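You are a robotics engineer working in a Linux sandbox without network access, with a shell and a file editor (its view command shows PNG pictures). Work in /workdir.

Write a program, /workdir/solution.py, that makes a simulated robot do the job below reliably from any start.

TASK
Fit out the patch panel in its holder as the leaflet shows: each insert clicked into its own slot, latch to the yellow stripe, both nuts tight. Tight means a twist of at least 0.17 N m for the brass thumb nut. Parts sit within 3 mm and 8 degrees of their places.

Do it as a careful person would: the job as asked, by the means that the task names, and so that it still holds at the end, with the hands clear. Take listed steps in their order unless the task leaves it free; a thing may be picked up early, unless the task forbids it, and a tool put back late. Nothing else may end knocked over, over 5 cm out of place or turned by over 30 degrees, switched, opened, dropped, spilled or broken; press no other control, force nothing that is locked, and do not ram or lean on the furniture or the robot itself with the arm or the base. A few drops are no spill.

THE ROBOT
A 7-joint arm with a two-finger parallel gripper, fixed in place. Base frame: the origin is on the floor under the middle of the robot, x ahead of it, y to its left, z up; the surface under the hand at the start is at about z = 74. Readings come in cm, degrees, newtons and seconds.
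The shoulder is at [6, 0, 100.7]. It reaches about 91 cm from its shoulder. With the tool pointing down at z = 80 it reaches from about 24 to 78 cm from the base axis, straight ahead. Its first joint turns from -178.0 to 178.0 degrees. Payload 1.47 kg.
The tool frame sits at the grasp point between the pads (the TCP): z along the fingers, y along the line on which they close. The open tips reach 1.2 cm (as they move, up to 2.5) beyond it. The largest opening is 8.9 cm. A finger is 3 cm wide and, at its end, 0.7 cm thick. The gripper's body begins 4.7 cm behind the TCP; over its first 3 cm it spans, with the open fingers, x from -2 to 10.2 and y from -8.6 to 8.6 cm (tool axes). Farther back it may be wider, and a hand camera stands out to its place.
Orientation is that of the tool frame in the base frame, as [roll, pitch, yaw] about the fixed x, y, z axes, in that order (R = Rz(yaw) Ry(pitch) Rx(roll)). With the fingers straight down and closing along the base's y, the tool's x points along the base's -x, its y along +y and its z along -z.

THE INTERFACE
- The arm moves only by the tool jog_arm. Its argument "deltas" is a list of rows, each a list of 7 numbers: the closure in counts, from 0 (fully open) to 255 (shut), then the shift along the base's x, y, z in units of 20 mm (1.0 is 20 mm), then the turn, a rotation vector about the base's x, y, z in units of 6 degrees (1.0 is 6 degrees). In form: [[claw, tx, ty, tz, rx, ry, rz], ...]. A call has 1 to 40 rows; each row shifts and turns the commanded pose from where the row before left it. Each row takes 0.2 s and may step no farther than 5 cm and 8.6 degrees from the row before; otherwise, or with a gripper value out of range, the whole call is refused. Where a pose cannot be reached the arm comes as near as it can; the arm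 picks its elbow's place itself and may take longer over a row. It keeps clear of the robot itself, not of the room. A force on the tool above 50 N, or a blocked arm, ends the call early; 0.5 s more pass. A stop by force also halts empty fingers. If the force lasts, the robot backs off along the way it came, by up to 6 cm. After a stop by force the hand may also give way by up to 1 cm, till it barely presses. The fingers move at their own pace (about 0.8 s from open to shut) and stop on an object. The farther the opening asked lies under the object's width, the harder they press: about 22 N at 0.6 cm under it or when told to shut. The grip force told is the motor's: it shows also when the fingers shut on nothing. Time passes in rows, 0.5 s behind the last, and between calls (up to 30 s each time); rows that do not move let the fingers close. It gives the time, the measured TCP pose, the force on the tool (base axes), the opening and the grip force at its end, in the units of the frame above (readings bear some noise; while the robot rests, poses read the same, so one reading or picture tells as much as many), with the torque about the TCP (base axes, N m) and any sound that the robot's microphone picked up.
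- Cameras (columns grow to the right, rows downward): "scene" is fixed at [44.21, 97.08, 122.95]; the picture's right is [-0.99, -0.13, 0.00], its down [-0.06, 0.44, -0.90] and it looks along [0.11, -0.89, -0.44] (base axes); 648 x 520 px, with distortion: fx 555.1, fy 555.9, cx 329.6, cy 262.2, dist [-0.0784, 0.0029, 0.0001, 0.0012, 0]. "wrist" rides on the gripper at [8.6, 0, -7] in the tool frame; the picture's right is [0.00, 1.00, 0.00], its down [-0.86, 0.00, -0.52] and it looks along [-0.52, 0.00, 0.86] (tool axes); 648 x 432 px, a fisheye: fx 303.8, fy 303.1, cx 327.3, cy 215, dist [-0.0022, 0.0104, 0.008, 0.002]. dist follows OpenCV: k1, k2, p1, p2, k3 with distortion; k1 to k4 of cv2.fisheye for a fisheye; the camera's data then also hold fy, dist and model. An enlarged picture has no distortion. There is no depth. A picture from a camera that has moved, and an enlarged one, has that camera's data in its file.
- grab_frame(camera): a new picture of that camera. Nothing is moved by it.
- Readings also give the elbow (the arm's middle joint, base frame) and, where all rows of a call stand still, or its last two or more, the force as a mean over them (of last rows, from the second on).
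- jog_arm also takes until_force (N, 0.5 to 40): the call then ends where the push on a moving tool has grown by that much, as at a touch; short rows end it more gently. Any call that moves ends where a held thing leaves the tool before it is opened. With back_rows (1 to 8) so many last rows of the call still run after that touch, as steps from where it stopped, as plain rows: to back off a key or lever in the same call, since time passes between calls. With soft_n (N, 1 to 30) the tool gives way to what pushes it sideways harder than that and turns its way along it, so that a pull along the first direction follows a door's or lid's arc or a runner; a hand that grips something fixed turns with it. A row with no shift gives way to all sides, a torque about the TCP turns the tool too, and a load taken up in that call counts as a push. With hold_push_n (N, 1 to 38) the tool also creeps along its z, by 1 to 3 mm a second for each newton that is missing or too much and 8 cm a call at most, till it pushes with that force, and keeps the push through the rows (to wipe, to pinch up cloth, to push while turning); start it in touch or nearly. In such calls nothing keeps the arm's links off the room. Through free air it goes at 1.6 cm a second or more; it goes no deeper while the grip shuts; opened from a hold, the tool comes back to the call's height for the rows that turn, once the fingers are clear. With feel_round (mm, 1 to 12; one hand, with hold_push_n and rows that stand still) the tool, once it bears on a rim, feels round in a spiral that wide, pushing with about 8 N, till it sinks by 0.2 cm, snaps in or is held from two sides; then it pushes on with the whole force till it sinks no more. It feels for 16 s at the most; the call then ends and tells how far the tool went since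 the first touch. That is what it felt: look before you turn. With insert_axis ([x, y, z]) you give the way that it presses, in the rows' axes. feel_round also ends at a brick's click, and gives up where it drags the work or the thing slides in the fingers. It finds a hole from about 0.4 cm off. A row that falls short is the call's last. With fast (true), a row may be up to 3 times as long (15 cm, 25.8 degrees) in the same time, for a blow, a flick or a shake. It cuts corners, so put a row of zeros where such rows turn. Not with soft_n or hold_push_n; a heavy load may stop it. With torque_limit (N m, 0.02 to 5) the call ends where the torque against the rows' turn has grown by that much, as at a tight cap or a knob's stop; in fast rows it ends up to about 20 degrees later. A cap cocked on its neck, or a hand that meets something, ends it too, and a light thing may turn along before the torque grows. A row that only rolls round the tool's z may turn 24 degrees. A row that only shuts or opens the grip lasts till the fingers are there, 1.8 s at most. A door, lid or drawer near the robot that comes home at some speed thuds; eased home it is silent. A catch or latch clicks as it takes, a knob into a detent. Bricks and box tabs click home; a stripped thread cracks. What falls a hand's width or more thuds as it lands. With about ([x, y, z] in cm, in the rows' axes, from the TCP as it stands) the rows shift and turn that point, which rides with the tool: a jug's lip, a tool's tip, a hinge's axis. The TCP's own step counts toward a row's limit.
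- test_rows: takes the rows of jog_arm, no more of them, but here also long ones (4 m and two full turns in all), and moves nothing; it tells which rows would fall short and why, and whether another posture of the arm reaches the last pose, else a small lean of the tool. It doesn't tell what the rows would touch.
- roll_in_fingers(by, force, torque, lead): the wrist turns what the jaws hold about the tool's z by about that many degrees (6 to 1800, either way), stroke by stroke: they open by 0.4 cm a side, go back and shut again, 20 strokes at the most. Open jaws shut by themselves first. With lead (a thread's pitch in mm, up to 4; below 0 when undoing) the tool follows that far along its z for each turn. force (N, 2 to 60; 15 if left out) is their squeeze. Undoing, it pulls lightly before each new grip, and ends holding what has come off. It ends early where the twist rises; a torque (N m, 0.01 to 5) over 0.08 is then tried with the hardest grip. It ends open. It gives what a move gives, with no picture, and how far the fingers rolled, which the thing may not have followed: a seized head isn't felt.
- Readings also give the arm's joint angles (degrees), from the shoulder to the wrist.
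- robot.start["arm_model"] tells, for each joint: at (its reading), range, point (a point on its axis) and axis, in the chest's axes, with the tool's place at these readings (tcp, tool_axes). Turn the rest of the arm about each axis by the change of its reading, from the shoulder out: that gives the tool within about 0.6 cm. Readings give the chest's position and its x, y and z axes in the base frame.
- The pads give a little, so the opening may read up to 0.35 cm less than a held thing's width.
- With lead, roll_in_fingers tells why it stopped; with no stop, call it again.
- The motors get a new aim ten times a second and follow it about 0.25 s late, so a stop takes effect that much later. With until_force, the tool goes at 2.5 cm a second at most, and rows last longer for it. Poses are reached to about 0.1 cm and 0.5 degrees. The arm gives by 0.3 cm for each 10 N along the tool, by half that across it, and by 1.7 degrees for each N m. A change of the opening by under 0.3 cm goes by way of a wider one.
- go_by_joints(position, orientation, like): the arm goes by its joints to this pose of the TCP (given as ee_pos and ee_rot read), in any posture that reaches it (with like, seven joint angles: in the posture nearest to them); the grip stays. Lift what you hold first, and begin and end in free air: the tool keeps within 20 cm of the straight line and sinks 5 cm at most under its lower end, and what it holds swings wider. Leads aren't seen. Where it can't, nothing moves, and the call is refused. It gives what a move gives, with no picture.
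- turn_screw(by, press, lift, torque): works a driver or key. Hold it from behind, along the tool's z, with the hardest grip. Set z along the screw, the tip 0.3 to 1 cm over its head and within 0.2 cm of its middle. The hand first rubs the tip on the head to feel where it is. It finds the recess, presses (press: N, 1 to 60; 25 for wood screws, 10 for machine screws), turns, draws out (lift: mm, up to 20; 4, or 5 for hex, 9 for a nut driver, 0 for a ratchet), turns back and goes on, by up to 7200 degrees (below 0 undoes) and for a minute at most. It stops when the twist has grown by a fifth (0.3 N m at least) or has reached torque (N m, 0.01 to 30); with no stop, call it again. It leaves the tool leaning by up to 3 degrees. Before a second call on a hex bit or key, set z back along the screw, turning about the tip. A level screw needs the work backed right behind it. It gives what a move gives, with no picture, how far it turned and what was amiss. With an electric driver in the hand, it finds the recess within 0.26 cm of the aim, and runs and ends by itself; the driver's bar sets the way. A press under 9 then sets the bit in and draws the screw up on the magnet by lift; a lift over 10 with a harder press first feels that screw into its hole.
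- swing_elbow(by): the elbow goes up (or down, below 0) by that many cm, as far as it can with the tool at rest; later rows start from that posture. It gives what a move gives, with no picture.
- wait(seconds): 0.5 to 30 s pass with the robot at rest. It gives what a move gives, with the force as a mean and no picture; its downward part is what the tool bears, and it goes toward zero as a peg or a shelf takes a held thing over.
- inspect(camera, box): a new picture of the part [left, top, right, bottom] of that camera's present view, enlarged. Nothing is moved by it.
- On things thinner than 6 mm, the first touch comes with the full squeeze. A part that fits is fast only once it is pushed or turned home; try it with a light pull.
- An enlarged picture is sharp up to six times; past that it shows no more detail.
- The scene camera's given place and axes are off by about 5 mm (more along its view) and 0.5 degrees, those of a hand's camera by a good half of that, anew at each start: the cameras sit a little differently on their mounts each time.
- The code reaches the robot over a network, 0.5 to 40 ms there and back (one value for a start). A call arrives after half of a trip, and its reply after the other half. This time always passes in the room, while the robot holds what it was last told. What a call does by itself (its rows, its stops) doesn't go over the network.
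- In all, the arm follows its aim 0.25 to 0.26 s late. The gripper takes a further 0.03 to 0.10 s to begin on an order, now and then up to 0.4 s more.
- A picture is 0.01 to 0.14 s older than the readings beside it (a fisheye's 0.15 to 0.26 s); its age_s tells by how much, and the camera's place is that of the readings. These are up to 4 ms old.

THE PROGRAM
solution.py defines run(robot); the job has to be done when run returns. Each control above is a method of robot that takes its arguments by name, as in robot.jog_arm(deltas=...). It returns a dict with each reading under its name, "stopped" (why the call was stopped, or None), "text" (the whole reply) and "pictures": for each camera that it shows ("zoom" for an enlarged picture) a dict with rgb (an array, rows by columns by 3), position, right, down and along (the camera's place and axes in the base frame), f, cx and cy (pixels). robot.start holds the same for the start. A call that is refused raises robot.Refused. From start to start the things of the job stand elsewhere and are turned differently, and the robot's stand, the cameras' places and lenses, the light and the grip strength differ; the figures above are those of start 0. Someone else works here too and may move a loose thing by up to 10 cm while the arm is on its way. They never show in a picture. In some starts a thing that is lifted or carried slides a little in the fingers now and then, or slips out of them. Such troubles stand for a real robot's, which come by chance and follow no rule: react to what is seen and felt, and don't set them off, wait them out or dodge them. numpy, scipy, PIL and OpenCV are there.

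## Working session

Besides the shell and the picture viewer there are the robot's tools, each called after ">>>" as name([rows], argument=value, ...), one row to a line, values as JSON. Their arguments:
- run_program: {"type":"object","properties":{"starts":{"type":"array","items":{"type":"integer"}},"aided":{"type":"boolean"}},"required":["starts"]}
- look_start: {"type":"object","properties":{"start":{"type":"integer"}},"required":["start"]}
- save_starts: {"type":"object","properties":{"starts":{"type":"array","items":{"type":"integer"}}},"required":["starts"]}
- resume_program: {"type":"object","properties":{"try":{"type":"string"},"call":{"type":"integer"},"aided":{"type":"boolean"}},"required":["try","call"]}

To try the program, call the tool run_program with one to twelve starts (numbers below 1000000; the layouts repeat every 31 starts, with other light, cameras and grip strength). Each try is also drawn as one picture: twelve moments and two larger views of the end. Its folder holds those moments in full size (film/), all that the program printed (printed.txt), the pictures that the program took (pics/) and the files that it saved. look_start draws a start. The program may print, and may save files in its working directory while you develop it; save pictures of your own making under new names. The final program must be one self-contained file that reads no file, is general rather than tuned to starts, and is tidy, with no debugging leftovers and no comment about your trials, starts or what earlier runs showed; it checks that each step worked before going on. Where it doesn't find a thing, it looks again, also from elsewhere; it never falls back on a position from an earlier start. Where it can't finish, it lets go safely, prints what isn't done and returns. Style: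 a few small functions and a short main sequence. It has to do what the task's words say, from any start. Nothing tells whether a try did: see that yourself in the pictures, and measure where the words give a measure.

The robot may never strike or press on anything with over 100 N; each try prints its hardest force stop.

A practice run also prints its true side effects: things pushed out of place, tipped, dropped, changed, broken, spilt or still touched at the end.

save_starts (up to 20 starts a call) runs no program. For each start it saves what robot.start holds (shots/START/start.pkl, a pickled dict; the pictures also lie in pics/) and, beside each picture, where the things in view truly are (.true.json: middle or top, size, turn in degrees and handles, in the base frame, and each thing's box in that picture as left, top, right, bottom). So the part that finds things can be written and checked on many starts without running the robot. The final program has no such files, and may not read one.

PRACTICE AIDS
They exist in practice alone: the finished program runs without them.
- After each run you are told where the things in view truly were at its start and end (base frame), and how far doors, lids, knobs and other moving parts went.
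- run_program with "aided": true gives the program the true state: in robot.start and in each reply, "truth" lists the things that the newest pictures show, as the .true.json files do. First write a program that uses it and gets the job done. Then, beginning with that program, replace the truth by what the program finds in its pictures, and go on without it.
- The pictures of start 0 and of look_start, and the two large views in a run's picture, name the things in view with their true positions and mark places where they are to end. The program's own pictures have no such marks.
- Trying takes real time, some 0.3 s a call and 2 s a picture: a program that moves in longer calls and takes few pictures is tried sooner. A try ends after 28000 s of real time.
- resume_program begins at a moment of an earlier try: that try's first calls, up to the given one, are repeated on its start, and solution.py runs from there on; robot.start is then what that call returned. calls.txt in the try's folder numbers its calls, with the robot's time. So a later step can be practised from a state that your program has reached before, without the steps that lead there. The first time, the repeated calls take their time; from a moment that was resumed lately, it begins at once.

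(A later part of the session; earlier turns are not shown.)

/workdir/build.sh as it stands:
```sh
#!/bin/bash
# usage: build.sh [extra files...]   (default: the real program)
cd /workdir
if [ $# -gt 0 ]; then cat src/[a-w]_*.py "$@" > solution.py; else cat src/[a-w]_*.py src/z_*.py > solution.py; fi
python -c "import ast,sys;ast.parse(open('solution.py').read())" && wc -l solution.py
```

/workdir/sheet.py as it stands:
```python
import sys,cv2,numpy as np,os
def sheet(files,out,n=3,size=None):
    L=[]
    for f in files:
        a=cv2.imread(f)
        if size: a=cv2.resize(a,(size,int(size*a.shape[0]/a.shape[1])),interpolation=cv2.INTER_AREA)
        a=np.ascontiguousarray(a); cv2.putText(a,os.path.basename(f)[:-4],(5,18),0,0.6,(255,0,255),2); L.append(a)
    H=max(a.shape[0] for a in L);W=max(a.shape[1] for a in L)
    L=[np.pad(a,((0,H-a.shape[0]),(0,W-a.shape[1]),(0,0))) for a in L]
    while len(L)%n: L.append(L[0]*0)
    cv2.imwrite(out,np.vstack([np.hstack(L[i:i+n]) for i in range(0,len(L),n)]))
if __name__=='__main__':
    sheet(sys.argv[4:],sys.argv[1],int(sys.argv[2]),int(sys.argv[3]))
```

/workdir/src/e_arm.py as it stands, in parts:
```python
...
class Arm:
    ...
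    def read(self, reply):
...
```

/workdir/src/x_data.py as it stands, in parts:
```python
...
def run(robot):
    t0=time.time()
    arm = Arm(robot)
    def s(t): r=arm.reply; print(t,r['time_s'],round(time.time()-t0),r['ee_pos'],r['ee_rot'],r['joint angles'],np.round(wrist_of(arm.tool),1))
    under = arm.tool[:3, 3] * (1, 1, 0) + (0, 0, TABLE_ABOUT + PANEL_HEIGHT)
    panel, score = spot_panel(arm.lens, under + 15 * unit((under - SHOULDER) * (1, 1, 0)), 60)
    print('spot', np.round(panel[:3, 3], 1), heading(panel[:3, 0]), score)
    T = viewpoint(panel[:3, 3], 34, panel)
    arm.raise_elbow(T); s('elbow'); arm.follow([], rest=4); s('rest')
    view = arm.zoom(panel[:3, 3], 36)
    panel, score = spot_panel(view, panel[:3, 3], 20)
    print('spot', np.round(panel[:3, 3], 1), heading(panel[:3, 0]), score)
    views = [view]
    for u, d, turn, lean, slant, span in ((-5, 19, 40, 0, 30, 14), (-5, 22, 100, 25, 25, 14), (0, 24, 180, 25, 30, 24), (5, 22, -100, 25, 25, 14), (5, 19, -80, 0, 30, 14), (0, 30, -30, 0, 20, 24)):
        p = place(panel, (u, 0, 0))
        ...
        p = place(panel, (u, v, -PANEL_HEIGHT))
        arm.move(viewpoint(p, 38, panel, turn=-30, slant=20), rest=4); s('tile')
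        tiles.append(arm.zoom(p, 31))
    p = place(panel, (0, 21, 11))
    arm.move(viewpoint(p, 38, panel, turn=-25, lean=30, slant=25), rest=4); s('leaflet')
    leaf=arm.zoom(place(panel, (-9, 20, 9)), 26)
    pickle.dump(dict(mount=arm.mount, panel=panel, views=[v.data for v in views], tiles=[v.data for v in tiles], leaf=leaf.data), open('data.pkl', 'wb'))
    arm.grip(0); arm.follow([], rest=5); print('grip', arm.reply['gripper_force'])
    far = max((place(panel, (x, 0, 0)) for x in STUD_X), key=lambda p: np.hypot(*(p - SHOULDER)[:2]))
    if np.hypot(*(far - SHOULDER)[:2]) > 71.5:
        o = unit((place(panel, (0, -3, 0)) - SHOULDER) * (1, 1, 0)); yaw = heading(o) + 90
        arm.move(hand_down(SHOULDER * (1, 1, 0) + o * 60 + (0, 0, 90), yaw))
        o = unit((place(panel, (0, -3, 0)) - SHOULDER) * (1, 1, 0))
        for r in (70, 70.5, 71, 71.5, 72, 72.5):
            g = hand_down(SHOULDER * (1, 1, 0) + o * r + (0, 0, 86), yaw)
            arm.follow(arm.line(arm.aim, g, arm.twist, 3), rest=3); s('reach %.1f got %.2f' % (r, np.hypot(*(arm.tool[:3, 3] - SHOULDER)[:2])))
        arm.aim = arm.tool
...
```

>>> run_program(starts=[25,6])

```text
start 25: the program ran to its end; ended at 80 s after 50 calls; force stops 0; side effects: none; picture: runs/013_start25/film.png
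truly, at the start (base frame, cm): cable bar middle [64.1, 9.8, 74.5], turned -87.0 degrees; long spacer middle [78.6, 39.9, 75.8], turned -102.0 degrees; long spacer middle [76.3, -9.1, 75.8], turned 163.0 degrees; blue keystone jack middle [59.7, 38.2, 75.6], turned -104.0 degrees; yellow keystone jack middle [48.9, 33.9, 75.6], turned 17.0 degrees; blank insert middle [58.3, 15.8, 75.2], turned -57.0 degrees; red keystone jack middle [65.8, 40.4, 75.6], turned 30.0 degrees; green keystone jack middle [80.9, 13.1, 75.6], turned 151.0 degrees; white keystone jack middle [80.3, -2.0, 75.6], turned 156.0 degrees; blank insert middle [53.7, 11.7, 75.2], turned 8.0 degrees; orange keystone jack middle [82.4, 42.5, 75.6], turned 0.0 degrees; brass thumb nut middle [64.2, 35.2, 74.7], turned -99.0 degrees; brass thumb nut middle [64.9, -14.3, 74.7], turned -171.0 degrees; orange patch lead middle [64.5, -27.3, 74.3]; first orange patch plug middle [74.1, -22.7, 74.5], turned -90.0 degrees; second orange patch plug middle [74.1, -31.9, 74.5], turned -90.0 degrees
truly, at the end (base frame, cm): cable bar middle [64.1, 9.8, 74.5], turned -87.0 degrees; long spacer middle [78.6, 39.9, 75.8], turned -102.0 degrees; long spacer middle [76.3, -9.1, 75.8], turned 163.0 degrees; blue keystone jack middle [59.7, 38.2, 75.6], turned -104.0 degrees; yellow keystone jack middle [48.9, 33.9, 75.6], turned 17.0 degrees; blank insert middle [58.3, 15.8, 75.2], turned -57.0 degrees; red keystone jack middle [65.8, 40.4, 75.6], turned 30.0 degrees; green keystone jack middle [80.9, 13.1, 75.6], turned 151.0 degrees; white keystone jack middle [80.3, -2.0, 75.6], turned 156.0 degrees; blank insert middle [53.7, 11.7, 75.2], turned 8.0 degrees; orange keystone jack middle [82.4, 42.5, 75.6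], turned 0.0 degrees; brass thumb nut middle [64.2, 35.2, 74.7], turned -99.0 degrees; brass thumb nut middle [64.9, -14.3, 74.7], turned -171.0 degrees; patch panel middle [72.5, 16.0, 78.6], turned -90.0 degrees; patch panel leaflet middle [94.8, 10.1, 87.3], turned -89.0 degrees; first orange patch plug middle [74.1, -22.7, 74.5], turned -90.0 degrees
truly, parts that move: first orange patch plug latch turns from 0 (shut) to 8 (open) degrees: -0 at the start, -0 to -0 on the way, -0 at the end
3.0, 24.4, 114.0, -23.5, 21.2, -62.3] [ 45.2 -79. ]
cal 22.9 29 [72.38, 11.63, 85.59] [-180.0, -0.1, 109.2] [-5.8, 50.9, 27.1, 64.4, -22.0, 69.5, -89.1] [ 60.6 -99.3]
cal 25.7 32 [71.0, 16.3, 97.33] [179.9, 0.3, 163.4] [-2.4, 49.3, 36.3, 49.7, -26.8, 87.2, -139.0] [  63.  -149.3]
mount [ 0.064  0.011 -0.203] [ 0.184  0.227 -0.36 ] [72.507 15.993 76.206] -89.93411105911439 [29, 18, 18, 29, 18, 16, 29]
tile 29.8 37 [61.09, 38.97, 97.46] [177.6, 4.4, 179.8] [13.6, 45.3, 40.4, 59.7, -29.4, 78.9, -131.7] [  61.4 -144.6]
tile 32.0 40 [47.11, 39.01, 102.71] [179.9, 0.0, -168.7] [2.8, 25.6, 53.0, 83.8, -20.4, 80.5, -134.9] [  55.8 -147.8]
tile 34.7 43 [47.22, 16.68, 102.73] [-179.9, 0.0, 169.2] [-24.2, -9.2, 43.2, 114.1, 6.5, 72.7, -152.5] [  45.6 -147.2]
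tile 37.3 47 [67.34, 18.44, 100.85] [180.0, -0.1, 163.2] [-4.8, 41.7, 39.7, 58.2, -25.1, 87.7, -135.0] [  61.7 -146.5]
tile 39.9 50 [68.59, -2.9, 100.82] [-179.9, 0.1, 143.5] [-23.9, 36.0, 34.4, 65.6, -19.6, 83.8, -136.2] [  60.4 -146.2]
tile 42.5 54 [48.15, -5.29, 102.68] [-180.0, -0.1, 139.9] [-42.8, -12.4, 32.4, 118.0, 7.0, 72.7, -153.0] [  43.9 -147.1]
leaflet 45.7 58 [73.72, 15.52, 107.5] [166.2, 27.1, 162.1] [-19.7, 26.6, 43.0, 82.6, -27.2, 48.8, -137.2] [  56.1 -152.3]
grip 19.8
reach 70.0 got 70.08 53.6 66 [74.01, 16.92, 85.9] [-180.0, 0.0, 104.3] [2.9, 59.1, 25.2, 48.2, -22.1, 76.3, -82.3] [ 63.3 -90.3]
reach 70.5 got 70.50 55.0 67 [74.42, 17.0, 85.92] [179.9, 0.0, 104.3] [3.9, 60.9, 24.9, 44.7, -22.1, 77.7, -82.8] [ 63.6 -90.3]
reach 71.0 got 71.06 56.4 68 [74.95, 17.18, 85.92] [179.9, 0.0, 104.3] [5.4, 63.8, 24.5, 38.9, -22.2, 80.2, -83.6] [ 64.2 -90.3]
reach 71.5 got 71.57 57.7 69 [75.45, 17.31, 85.96] [179.9, 0.0, 104.3] [7.6, 68.2, 23.7, 30.2, -22.1, 83.8, -84.9] [ 64.7 -90.3]
reach 72.0 got 71.85 59.6 70 [75.72, 17.38, 85.91] [179.7, 0.1, 104.2] [11.4, 71.2, 13.0, 23.2, -12.4, 85.8, -87.8] [ 64.9 -90.2]
reach 72.5 got 71.85 60.4 71 [75.72, 17.38, 85.92] [179.7, 0.1, 104.2] [11.4, 71.2, 13.0, 23.2, -12.4, 85.8, -87.8] [ 64.9 -90.2]
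hand 8.85 69.3 75 [54.43, 12.39, 92.15] [-179.9, 0.0, -121.9] [26.7, 8.4, -12.9, 114.7, 2.2, 57.0, 134.6] [ 45.3 136.3]
hand 4.01 72.4 79 [54.43, 12.39, 92.15] [-179.9, 0.0, -121.9] [26.7, 8.4, -12.9, 114.7, 2.2, 57.0, 134.6] [ 45.3 136.3]
hand 2.01 75.6 82 [54.43, 12.39, 92.14] [-179.9, 0.0, -121.9] [26.7, 8.4, -12.9, 114.7, 2.2, 57.0, 134.6] [ 45.3 136.3]
hand 2.01 80.3 86 [54.46, 12.35, 92.13] [-180.0, -0.1, -32.3] [20.3, 8.3, -6.3, 114.7, 1.0, 56.9, 45.8] [45.3 46.6]

start 6: the program ran to its end; ended at 85 s after 50 calls; force stops 0; side effects: none; picture: runs/013_start6/film.png
truly, at the start (base frame, cm): cable bar middle [19.0, 58.5, 74.5], turned 0.0 degrees; long spacer middle [-8.8, 64.1, 75.8], turned -71.0 degrees; long spacer middle [21.6, 55.0, 75.8], turned 117.0 degrees; blue keystone jack middle [16.0, 51.6, 75.6], turned 12.0 degrees; yellow keystone jack middle [-8.2, 70.0, 75.6], turned -99.0 degrees; blank insert middle [42.7, 61.0, 75.2], turned 88.0 degrees; red keystone jack middle [4.1, 47.9, 75.6], turned 25.0 degrees; green keystone jack middle [50.0, 59.5, 75.6], turned -95.0 degrees; white keystone jack middle [18.2, 45.0, 75.6], turned 49.0 degrees; blank insert middle [-1.0, 77.1, 75.2], turned -140.0 degrees; orange keystone jack middle [16.1, 62.1, 75.6], turned -31.0 degrees; brass thumb nut middle [28.7, 54.1, 74.7], turned -129.0 degrees; brass thumb nut middle [38.2, 67.9, 74.7], turned 100.0 degrees; patch panel middle [19.0, 67.5, 78.6], turned 0.0 degrees
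truly, at the end (base frame, cm): cable bar middle [19.0, 58.5, 74.5], turned 0.0 degrees; long spacer middle [-8.8, 64.1, 75.8], turned -71.0 degrees; long spacer middle [21.6, 55.0, 75.8], turned 117.0 degrees; blue keystone jack middle [16.0, 51.6, 75.6], turned 12.0 degrees; yellow keystone jack middle [-8.2, 70.0, 75.6], turned -99.0 degrees; blank insert middle [42.7, 61.0, 75.2], turned 88.0 degrees; red keystone jack middle [4.1, 47.9, 75.6], turned 25.0 degrees; green keystone jack middle [50.0, 59.5, 75.6], turned -95.0 degrees; white keystone jack middle [18.2, 45.0, 75.6], turned 49.0 degrees; blank insert middle [-1.0, 77.1, 75.2], turned -140.0 degrees; orange keystone jack middle [16.1, 62.1, 75.6], turned -31.0 degrees; brass thumb nut middle [28.7, 54.1, 74.7], turned -129.0 degrees; brass thumb nut middle [38.2, 67.9, 74.7], turned 100.0 degrees; patch panel middle [19.0, 67.5, 78.6], turned 0.0 degrees; patch panel leaflet middle [29.2, 89.7, 87.3], turned -2.0 degrees
truly, parts that move: first orange patch plug latch turns from 0 (shut) to 8 (open) degrees: -0 at the start, -0 to -0 on the way, -0 at the end
5, -75.5] [ 47.8 -79.1]
cal 26.4 31 [22.75, 67.8, 85.65] [180.0, -0.2, 175.4] [71.9, 56.2, 8.9, 50.8, -7.6, 73.5, -96.4] [ 63.  -99.3]
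cal 29.2 34 [17.58, 66.45, 97.34] [180.0, 0.1, -130.6] [71.6, 48.4, 19.2, 46.6, -14.3, 86.7, -143.9] [  63.5 -149.3]
mount [ 0.174 -0.371  0.817] [-0.108 -0.084 -0.014] [19.039 67.469 76.24 ] -0.12131634210869596 [29, 17, 17, 29, 18, 18, 29]
tile 33.4 39 [-8.07, 62.54, 100.99] [180.0, 0.2, -111.2] [88.3, 38.5, 25.5, 58.7, -15.7, 85.7, -138.8] [  61.7 -146.1]
tile 36.0 42 [-6.18, 42.39, 102.85] [-179.9, 0.0, -106.8] [73.3, -8.5, 30.7, 114.6, 4.5, 72.8, -150.9] [  45.3 -147.2]
tile 38.5 46 [15.83, 43.56, 102.77] [179.8, -0.1, -135.5] [59.0, -6.5, 17.2, 113.7, 2.2, 72.5, -149.0] [  45.7 -147.2]
tile 41.1 49 [13.47, 64.01, 100.93] [-179.9, -0.1, -130.4] [73.5, 39.0, 17.9, 56.3, -11.2, 86.3, -141.2] [  62.1 -146.3]
tile 43.7 53 [36.85, 63.64, 101.81] [175.0, 8.8, -148.1] [58.3, 46.1, 13.8, 45.1, -11.0, 79.6, -144.3] [  63.6 -148.1]
tile 46.1 57 [38.82, 44.85, 102.75] [179.9, -0.1, -158.3] [45.4, 15.6, 9.8, 87.5, -2.6, 77.1, -146.2] [  54.9 -147.9]
leaflet 49.4 60 [13.02, 69.72, 107.76] [166.3, 26.8, -126.8] [68.5, 23.8, 20.9, 80.5, -13.8, 47.7, -144.4] [  56.8 -152. ]
grip 19.5
reach 70.0 got 69.97 57.5 68 [19.9, 68.58, 86.06] [-179.9, 0.0, 168.6] [74.0, 56.8, 9.9, 49.0, -8.5, 74.7, -86.9] [ 63.2 -90.1]
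reach 70.5 got 70.43 58.8 69 [19.98, 69.03, 86.01] [-179.9, -0.1, 168.6] [74.4, 59.0, 9.8, 45.1, -8.6, 76.4, -87.1] [ 63.7 -90.1]
reach 71.0 got 71.04 60.1 70 [20.07, 69.63, 85.97] [-179.9, -0.1, 168.6] [75.1, 62.3, 9.6, 39.3, -8.6, 78.9, -87.4] [ 64.3 -90. ]
reach 71.5 got 71.51 61.4 71 [20.2, 70.09, 86.05] [180.0, -0.1, 168.6] [75.9, 66.7, 9.4, 31.0, -8.6, 82.7, -87.9] [ 64.7 -90.1]
reach 72.0 got 71.86 64.1 73 [20.14, 70.46, 86.11] [179.5, 0.2, 168.7] [85.6, 73.6, -38.9, 21.8, 36.9, 88.6, -96.6] [ 64.8 -90. ]
reach 72.5 got 71.86 64.8 73 [20.14, 70.46, 86.12] [179.5, 0.2, 168.7] [85.6, 73.6, -38.9, 21.7, 36.9, 88.6, -96.6] [ 64.8 -90. ]
hand 8.87 69.6 76 [15.84, 49.06, 91.78] [179.7, -0.2, -171.9] [147.8, 32.0, -79.7, 113.0, 35.4, 65.2, -134.7] [  45.2 -109.5]
hand 3.99 72.9 79 [15.83, 49.06, 91.78] [179.7, -0.2, -171.9] [147.8, 32.0, -79.7, 113.0, 35.4, 65.2, -134.7] [  45.2 -109.5]
hand 2.11 75.8 82 [15.84, 49.06, 91.78] [179.7, -0.2, -171.9] [147.8, 32.0, -79.7, 113.0, 35.4, 65.2, -134.7] [  45.2 -109.5]
hand 2.11 84.9 89 [15.87, 49.0, 91.97] [179.9, -0.2, -81.7] [149.5, 43.1, -86.7, 111.4, 45.6, 72.6, 128.4] [ 45.4 160.3]
```

```bash
ls /workdir/runs/013*/ /workdir/runs/013*/pics
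```

```text
/workdir/runs/013_start25/:
calls.txt
data.pkl
film
film.png
pics
printed.txt
solution.py

/workdir/runs/013_start25/pics:
000_scene.json
000_scene.png
000_wrist.json
000_wrist.png
004_zoom.json
004_zoom.png
006_zoom.json
006_zoom.png
009_zoom.json
009_zoom.png
011_zoom.json
011_zoom.png
014_zoom.json
014_zoom.png
016_zoom.json
016_zoom.png
019_zoom.json
019_zoom.png
021_zoom.json
021_zoom.png
024_zoom.json
024_zoom.png
026_zoom.json
026_zoom.png
029_zoom.json
029_zoom.png
031_zoom.json
031_zoom.png
034_zoom.json
034_zoom.png
036_zoom.json
036_zoom.png
052_zoom.json
052_zoom.png
055_zoom.json
055_zoom.png
059_zoom.json
059_zoom.png
062_zoom.json
062_zoom.png

/workdir/runs/013_start6/:
calls.txt
data.pkl
film
film.png
pics
printed.txt
solution.py

/workdir/runs/013_start6/pics:
000_scene.json
000_scene.png
000_wrist.json
000_wrist.png
004_zoom.json
004_zoom.png
006_zoom.json
006_zoom.png
009_zoom.json
009_zoom.png
011_zoom.json
011_zoom.png
014_zoom.json
014_zoom.png
016_zoom.json
016_zoom.png
019_zoom.json
019_zoom.png
021_zoom.json
021_zoom.png
024_zoom.json
024_zoom.png
026_zoom.json
026_zoom.png
029_zoom.json
029_zoom.png
031_zoom.json
031_zoom.png
033_zoom.json
033_zoom.png
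036_zoom.json
036_zoom.png
051_zoom.json
051_zoom.png
054_zoom.json
054_zoom.png
058_zoom.json
058_zoom.png
062_zoom.json
062_zoom.png
```

```bash
cd /workdir && for s in 25 6; do cp runs/013_start$s/data.pkl data/survey_$s.pkl; done; mkdir -p data/hand; cp runs/013_start25/pics/0[56]*_zoom.* data/hand/; python sheet.py tmp/s1.png 4 480 $(ls runs/013_start25/pics/*_zoom.png | sed -n '7,14p'); python sheet.py tmp/s2.png 2 648 data/hand/*.png; head -12 runs/013_start25/printed.txt
```

```text
spot [72.7 15.7 76.2] -89.99999999999999 0.11322453
elbow 5.1 7 [68.41, 11.92, 99.99] [180.0, -0.1, -136.8] [22.6, 36.0, -19.4, 63.1, 11.3, 82.8, 142.0] [ 60.9 147.6]
rest 6.5 8 [68.47, 11.77, 100.0] [180.0, -0.1, -136.8] [22.4, 36.0, -19.3, 63.0, 11.3, 82.8, 141.9] [ 60.9 147.5]
spot [72.7 16.  76.2] -89.99999999999999 0.123432934
cal 9.8 13 [72.08, 20.22, 85.59] [180.0, -0.1, -122.7] [24.2, 54.0, -14.1, 55.5, 11.9, 71.8, 134.7] [ 62.3 139.7]
cal 13.4 17 [67.81, 18.7, 88.05] [-155.3, -4.3, -63.7] [20.5, 24.8, -3.9, 108.6, 4.1, 21.6, 76.6] [47.7 79.5]
cal 16.8 21 [69.92, 15.24, 90.13] [-179.9, -24.9, 13.3] [3.4, 25.2, 10.9, 104.5, -9.3, 26.0, 6.3] [49.2  0.1]
cal 20.3 25 [67.23, 10.67, 87.99] [155.2, -4.1, 90.0] [-14.0, 23.0, 24.4, 114.0, -23.5, 21.2, -62.3] [ 45.2 -79. ]
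cal 22.9 29 [72.38, 11.63, 85.59] [-180.0, -0.1, 109.2] [-5.8, 50.9, 27.1, 64.4, -22.0, 69.5, -89.1] [ 60.6 -99.3]
cal 25.7 32 [71.0, 16.3, 97.33] [179.9, 0.3, 163.4] [-2.4, 49.3, 36.3, 49.7, -26.8, 87.2, -139.0] [  63.  -149.3]
mount [ 0.064  0.011 -0.203] [ 0.184  0.227 -0.36 ] [72.507 15.993 76.206] -89.93411105911439 [29, 18, 18, 29, 18, 16, 29]
tile 29.8 37 [61.09, 38.97, 97.46] [177.6, 4.4, 179.8] [13.6, 45.3, 40.4, 59.7, -29.4, 78.9, -131.7] [  61.4 -144.6]
```

View /workdir/tmp/s1.png

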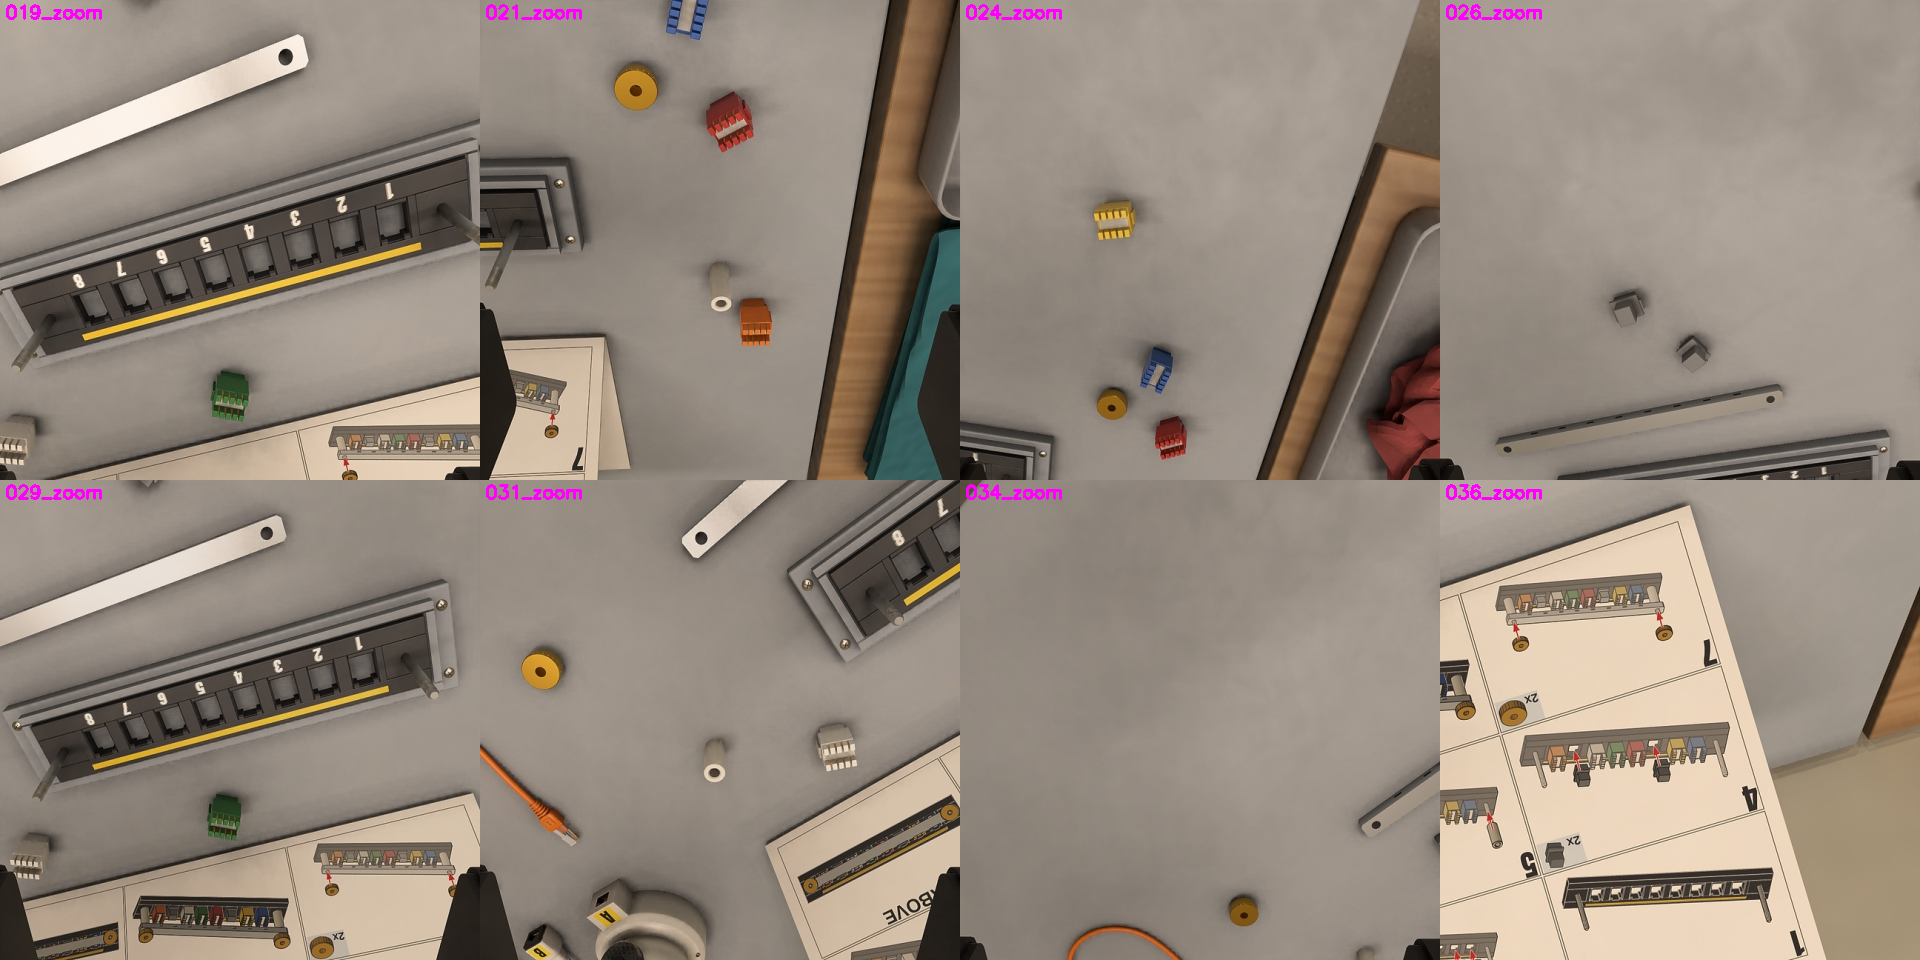

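View /workdir/tmp/s2.png

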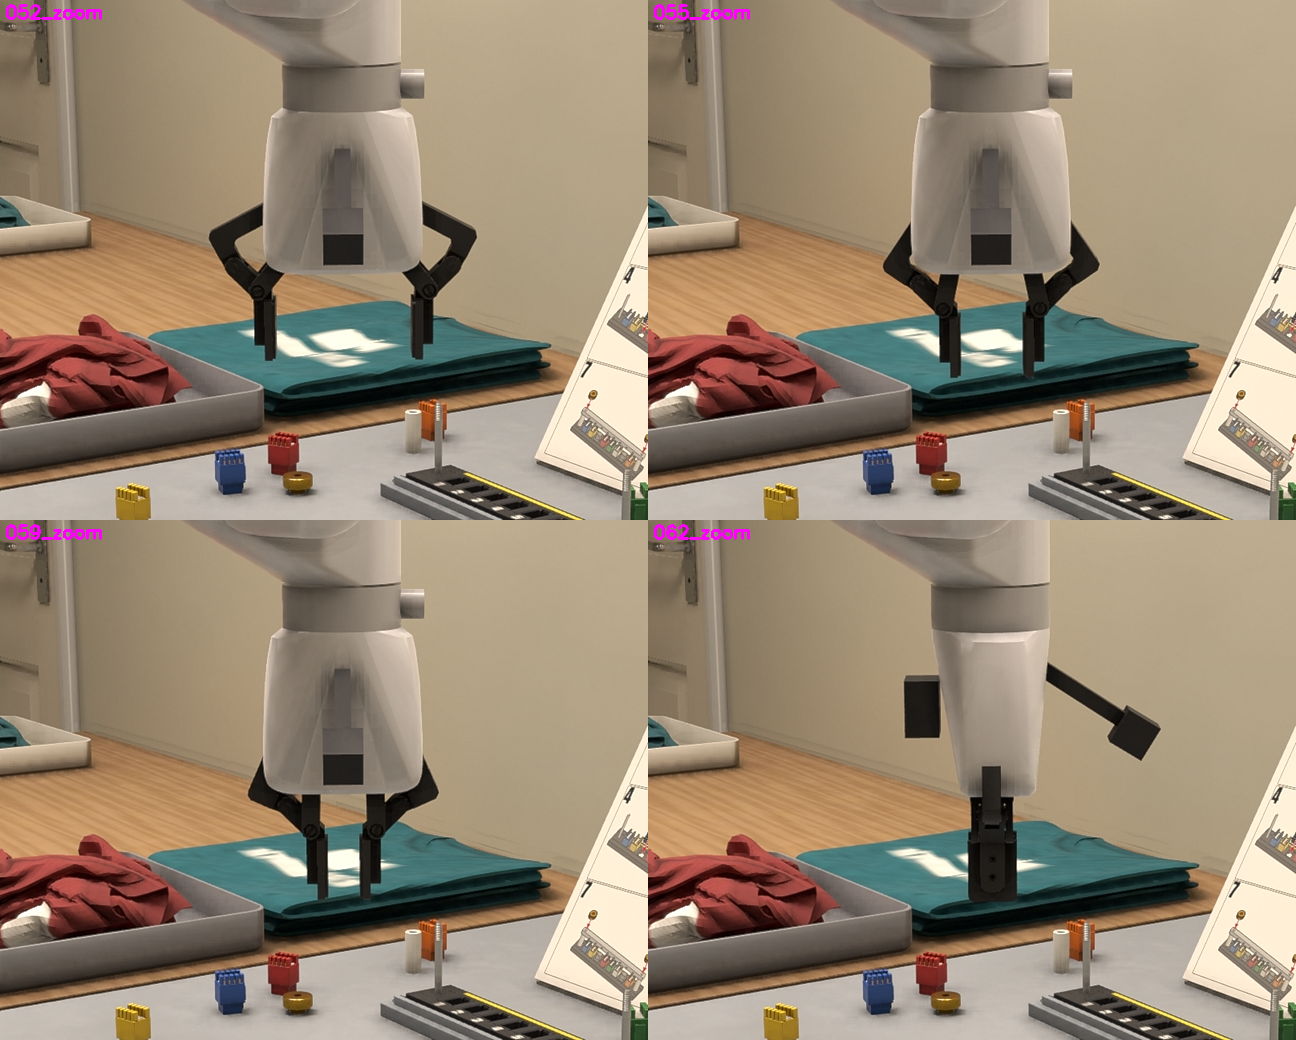

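```bash
cd /workdir
python - <<'E'
s=open('src/x_data.py').read()
a=s.index("    far = max(")
s=s[:a]
s=s.replace("def s(t): r=arm.reply; print(","def s(t): r=arm.reply; (").replace("    print('spot'","    ('spot'")
open('src/x_data.py','w').write(s)
E
./build.sh src/x_data.py
```

```text
440 solution.py
```

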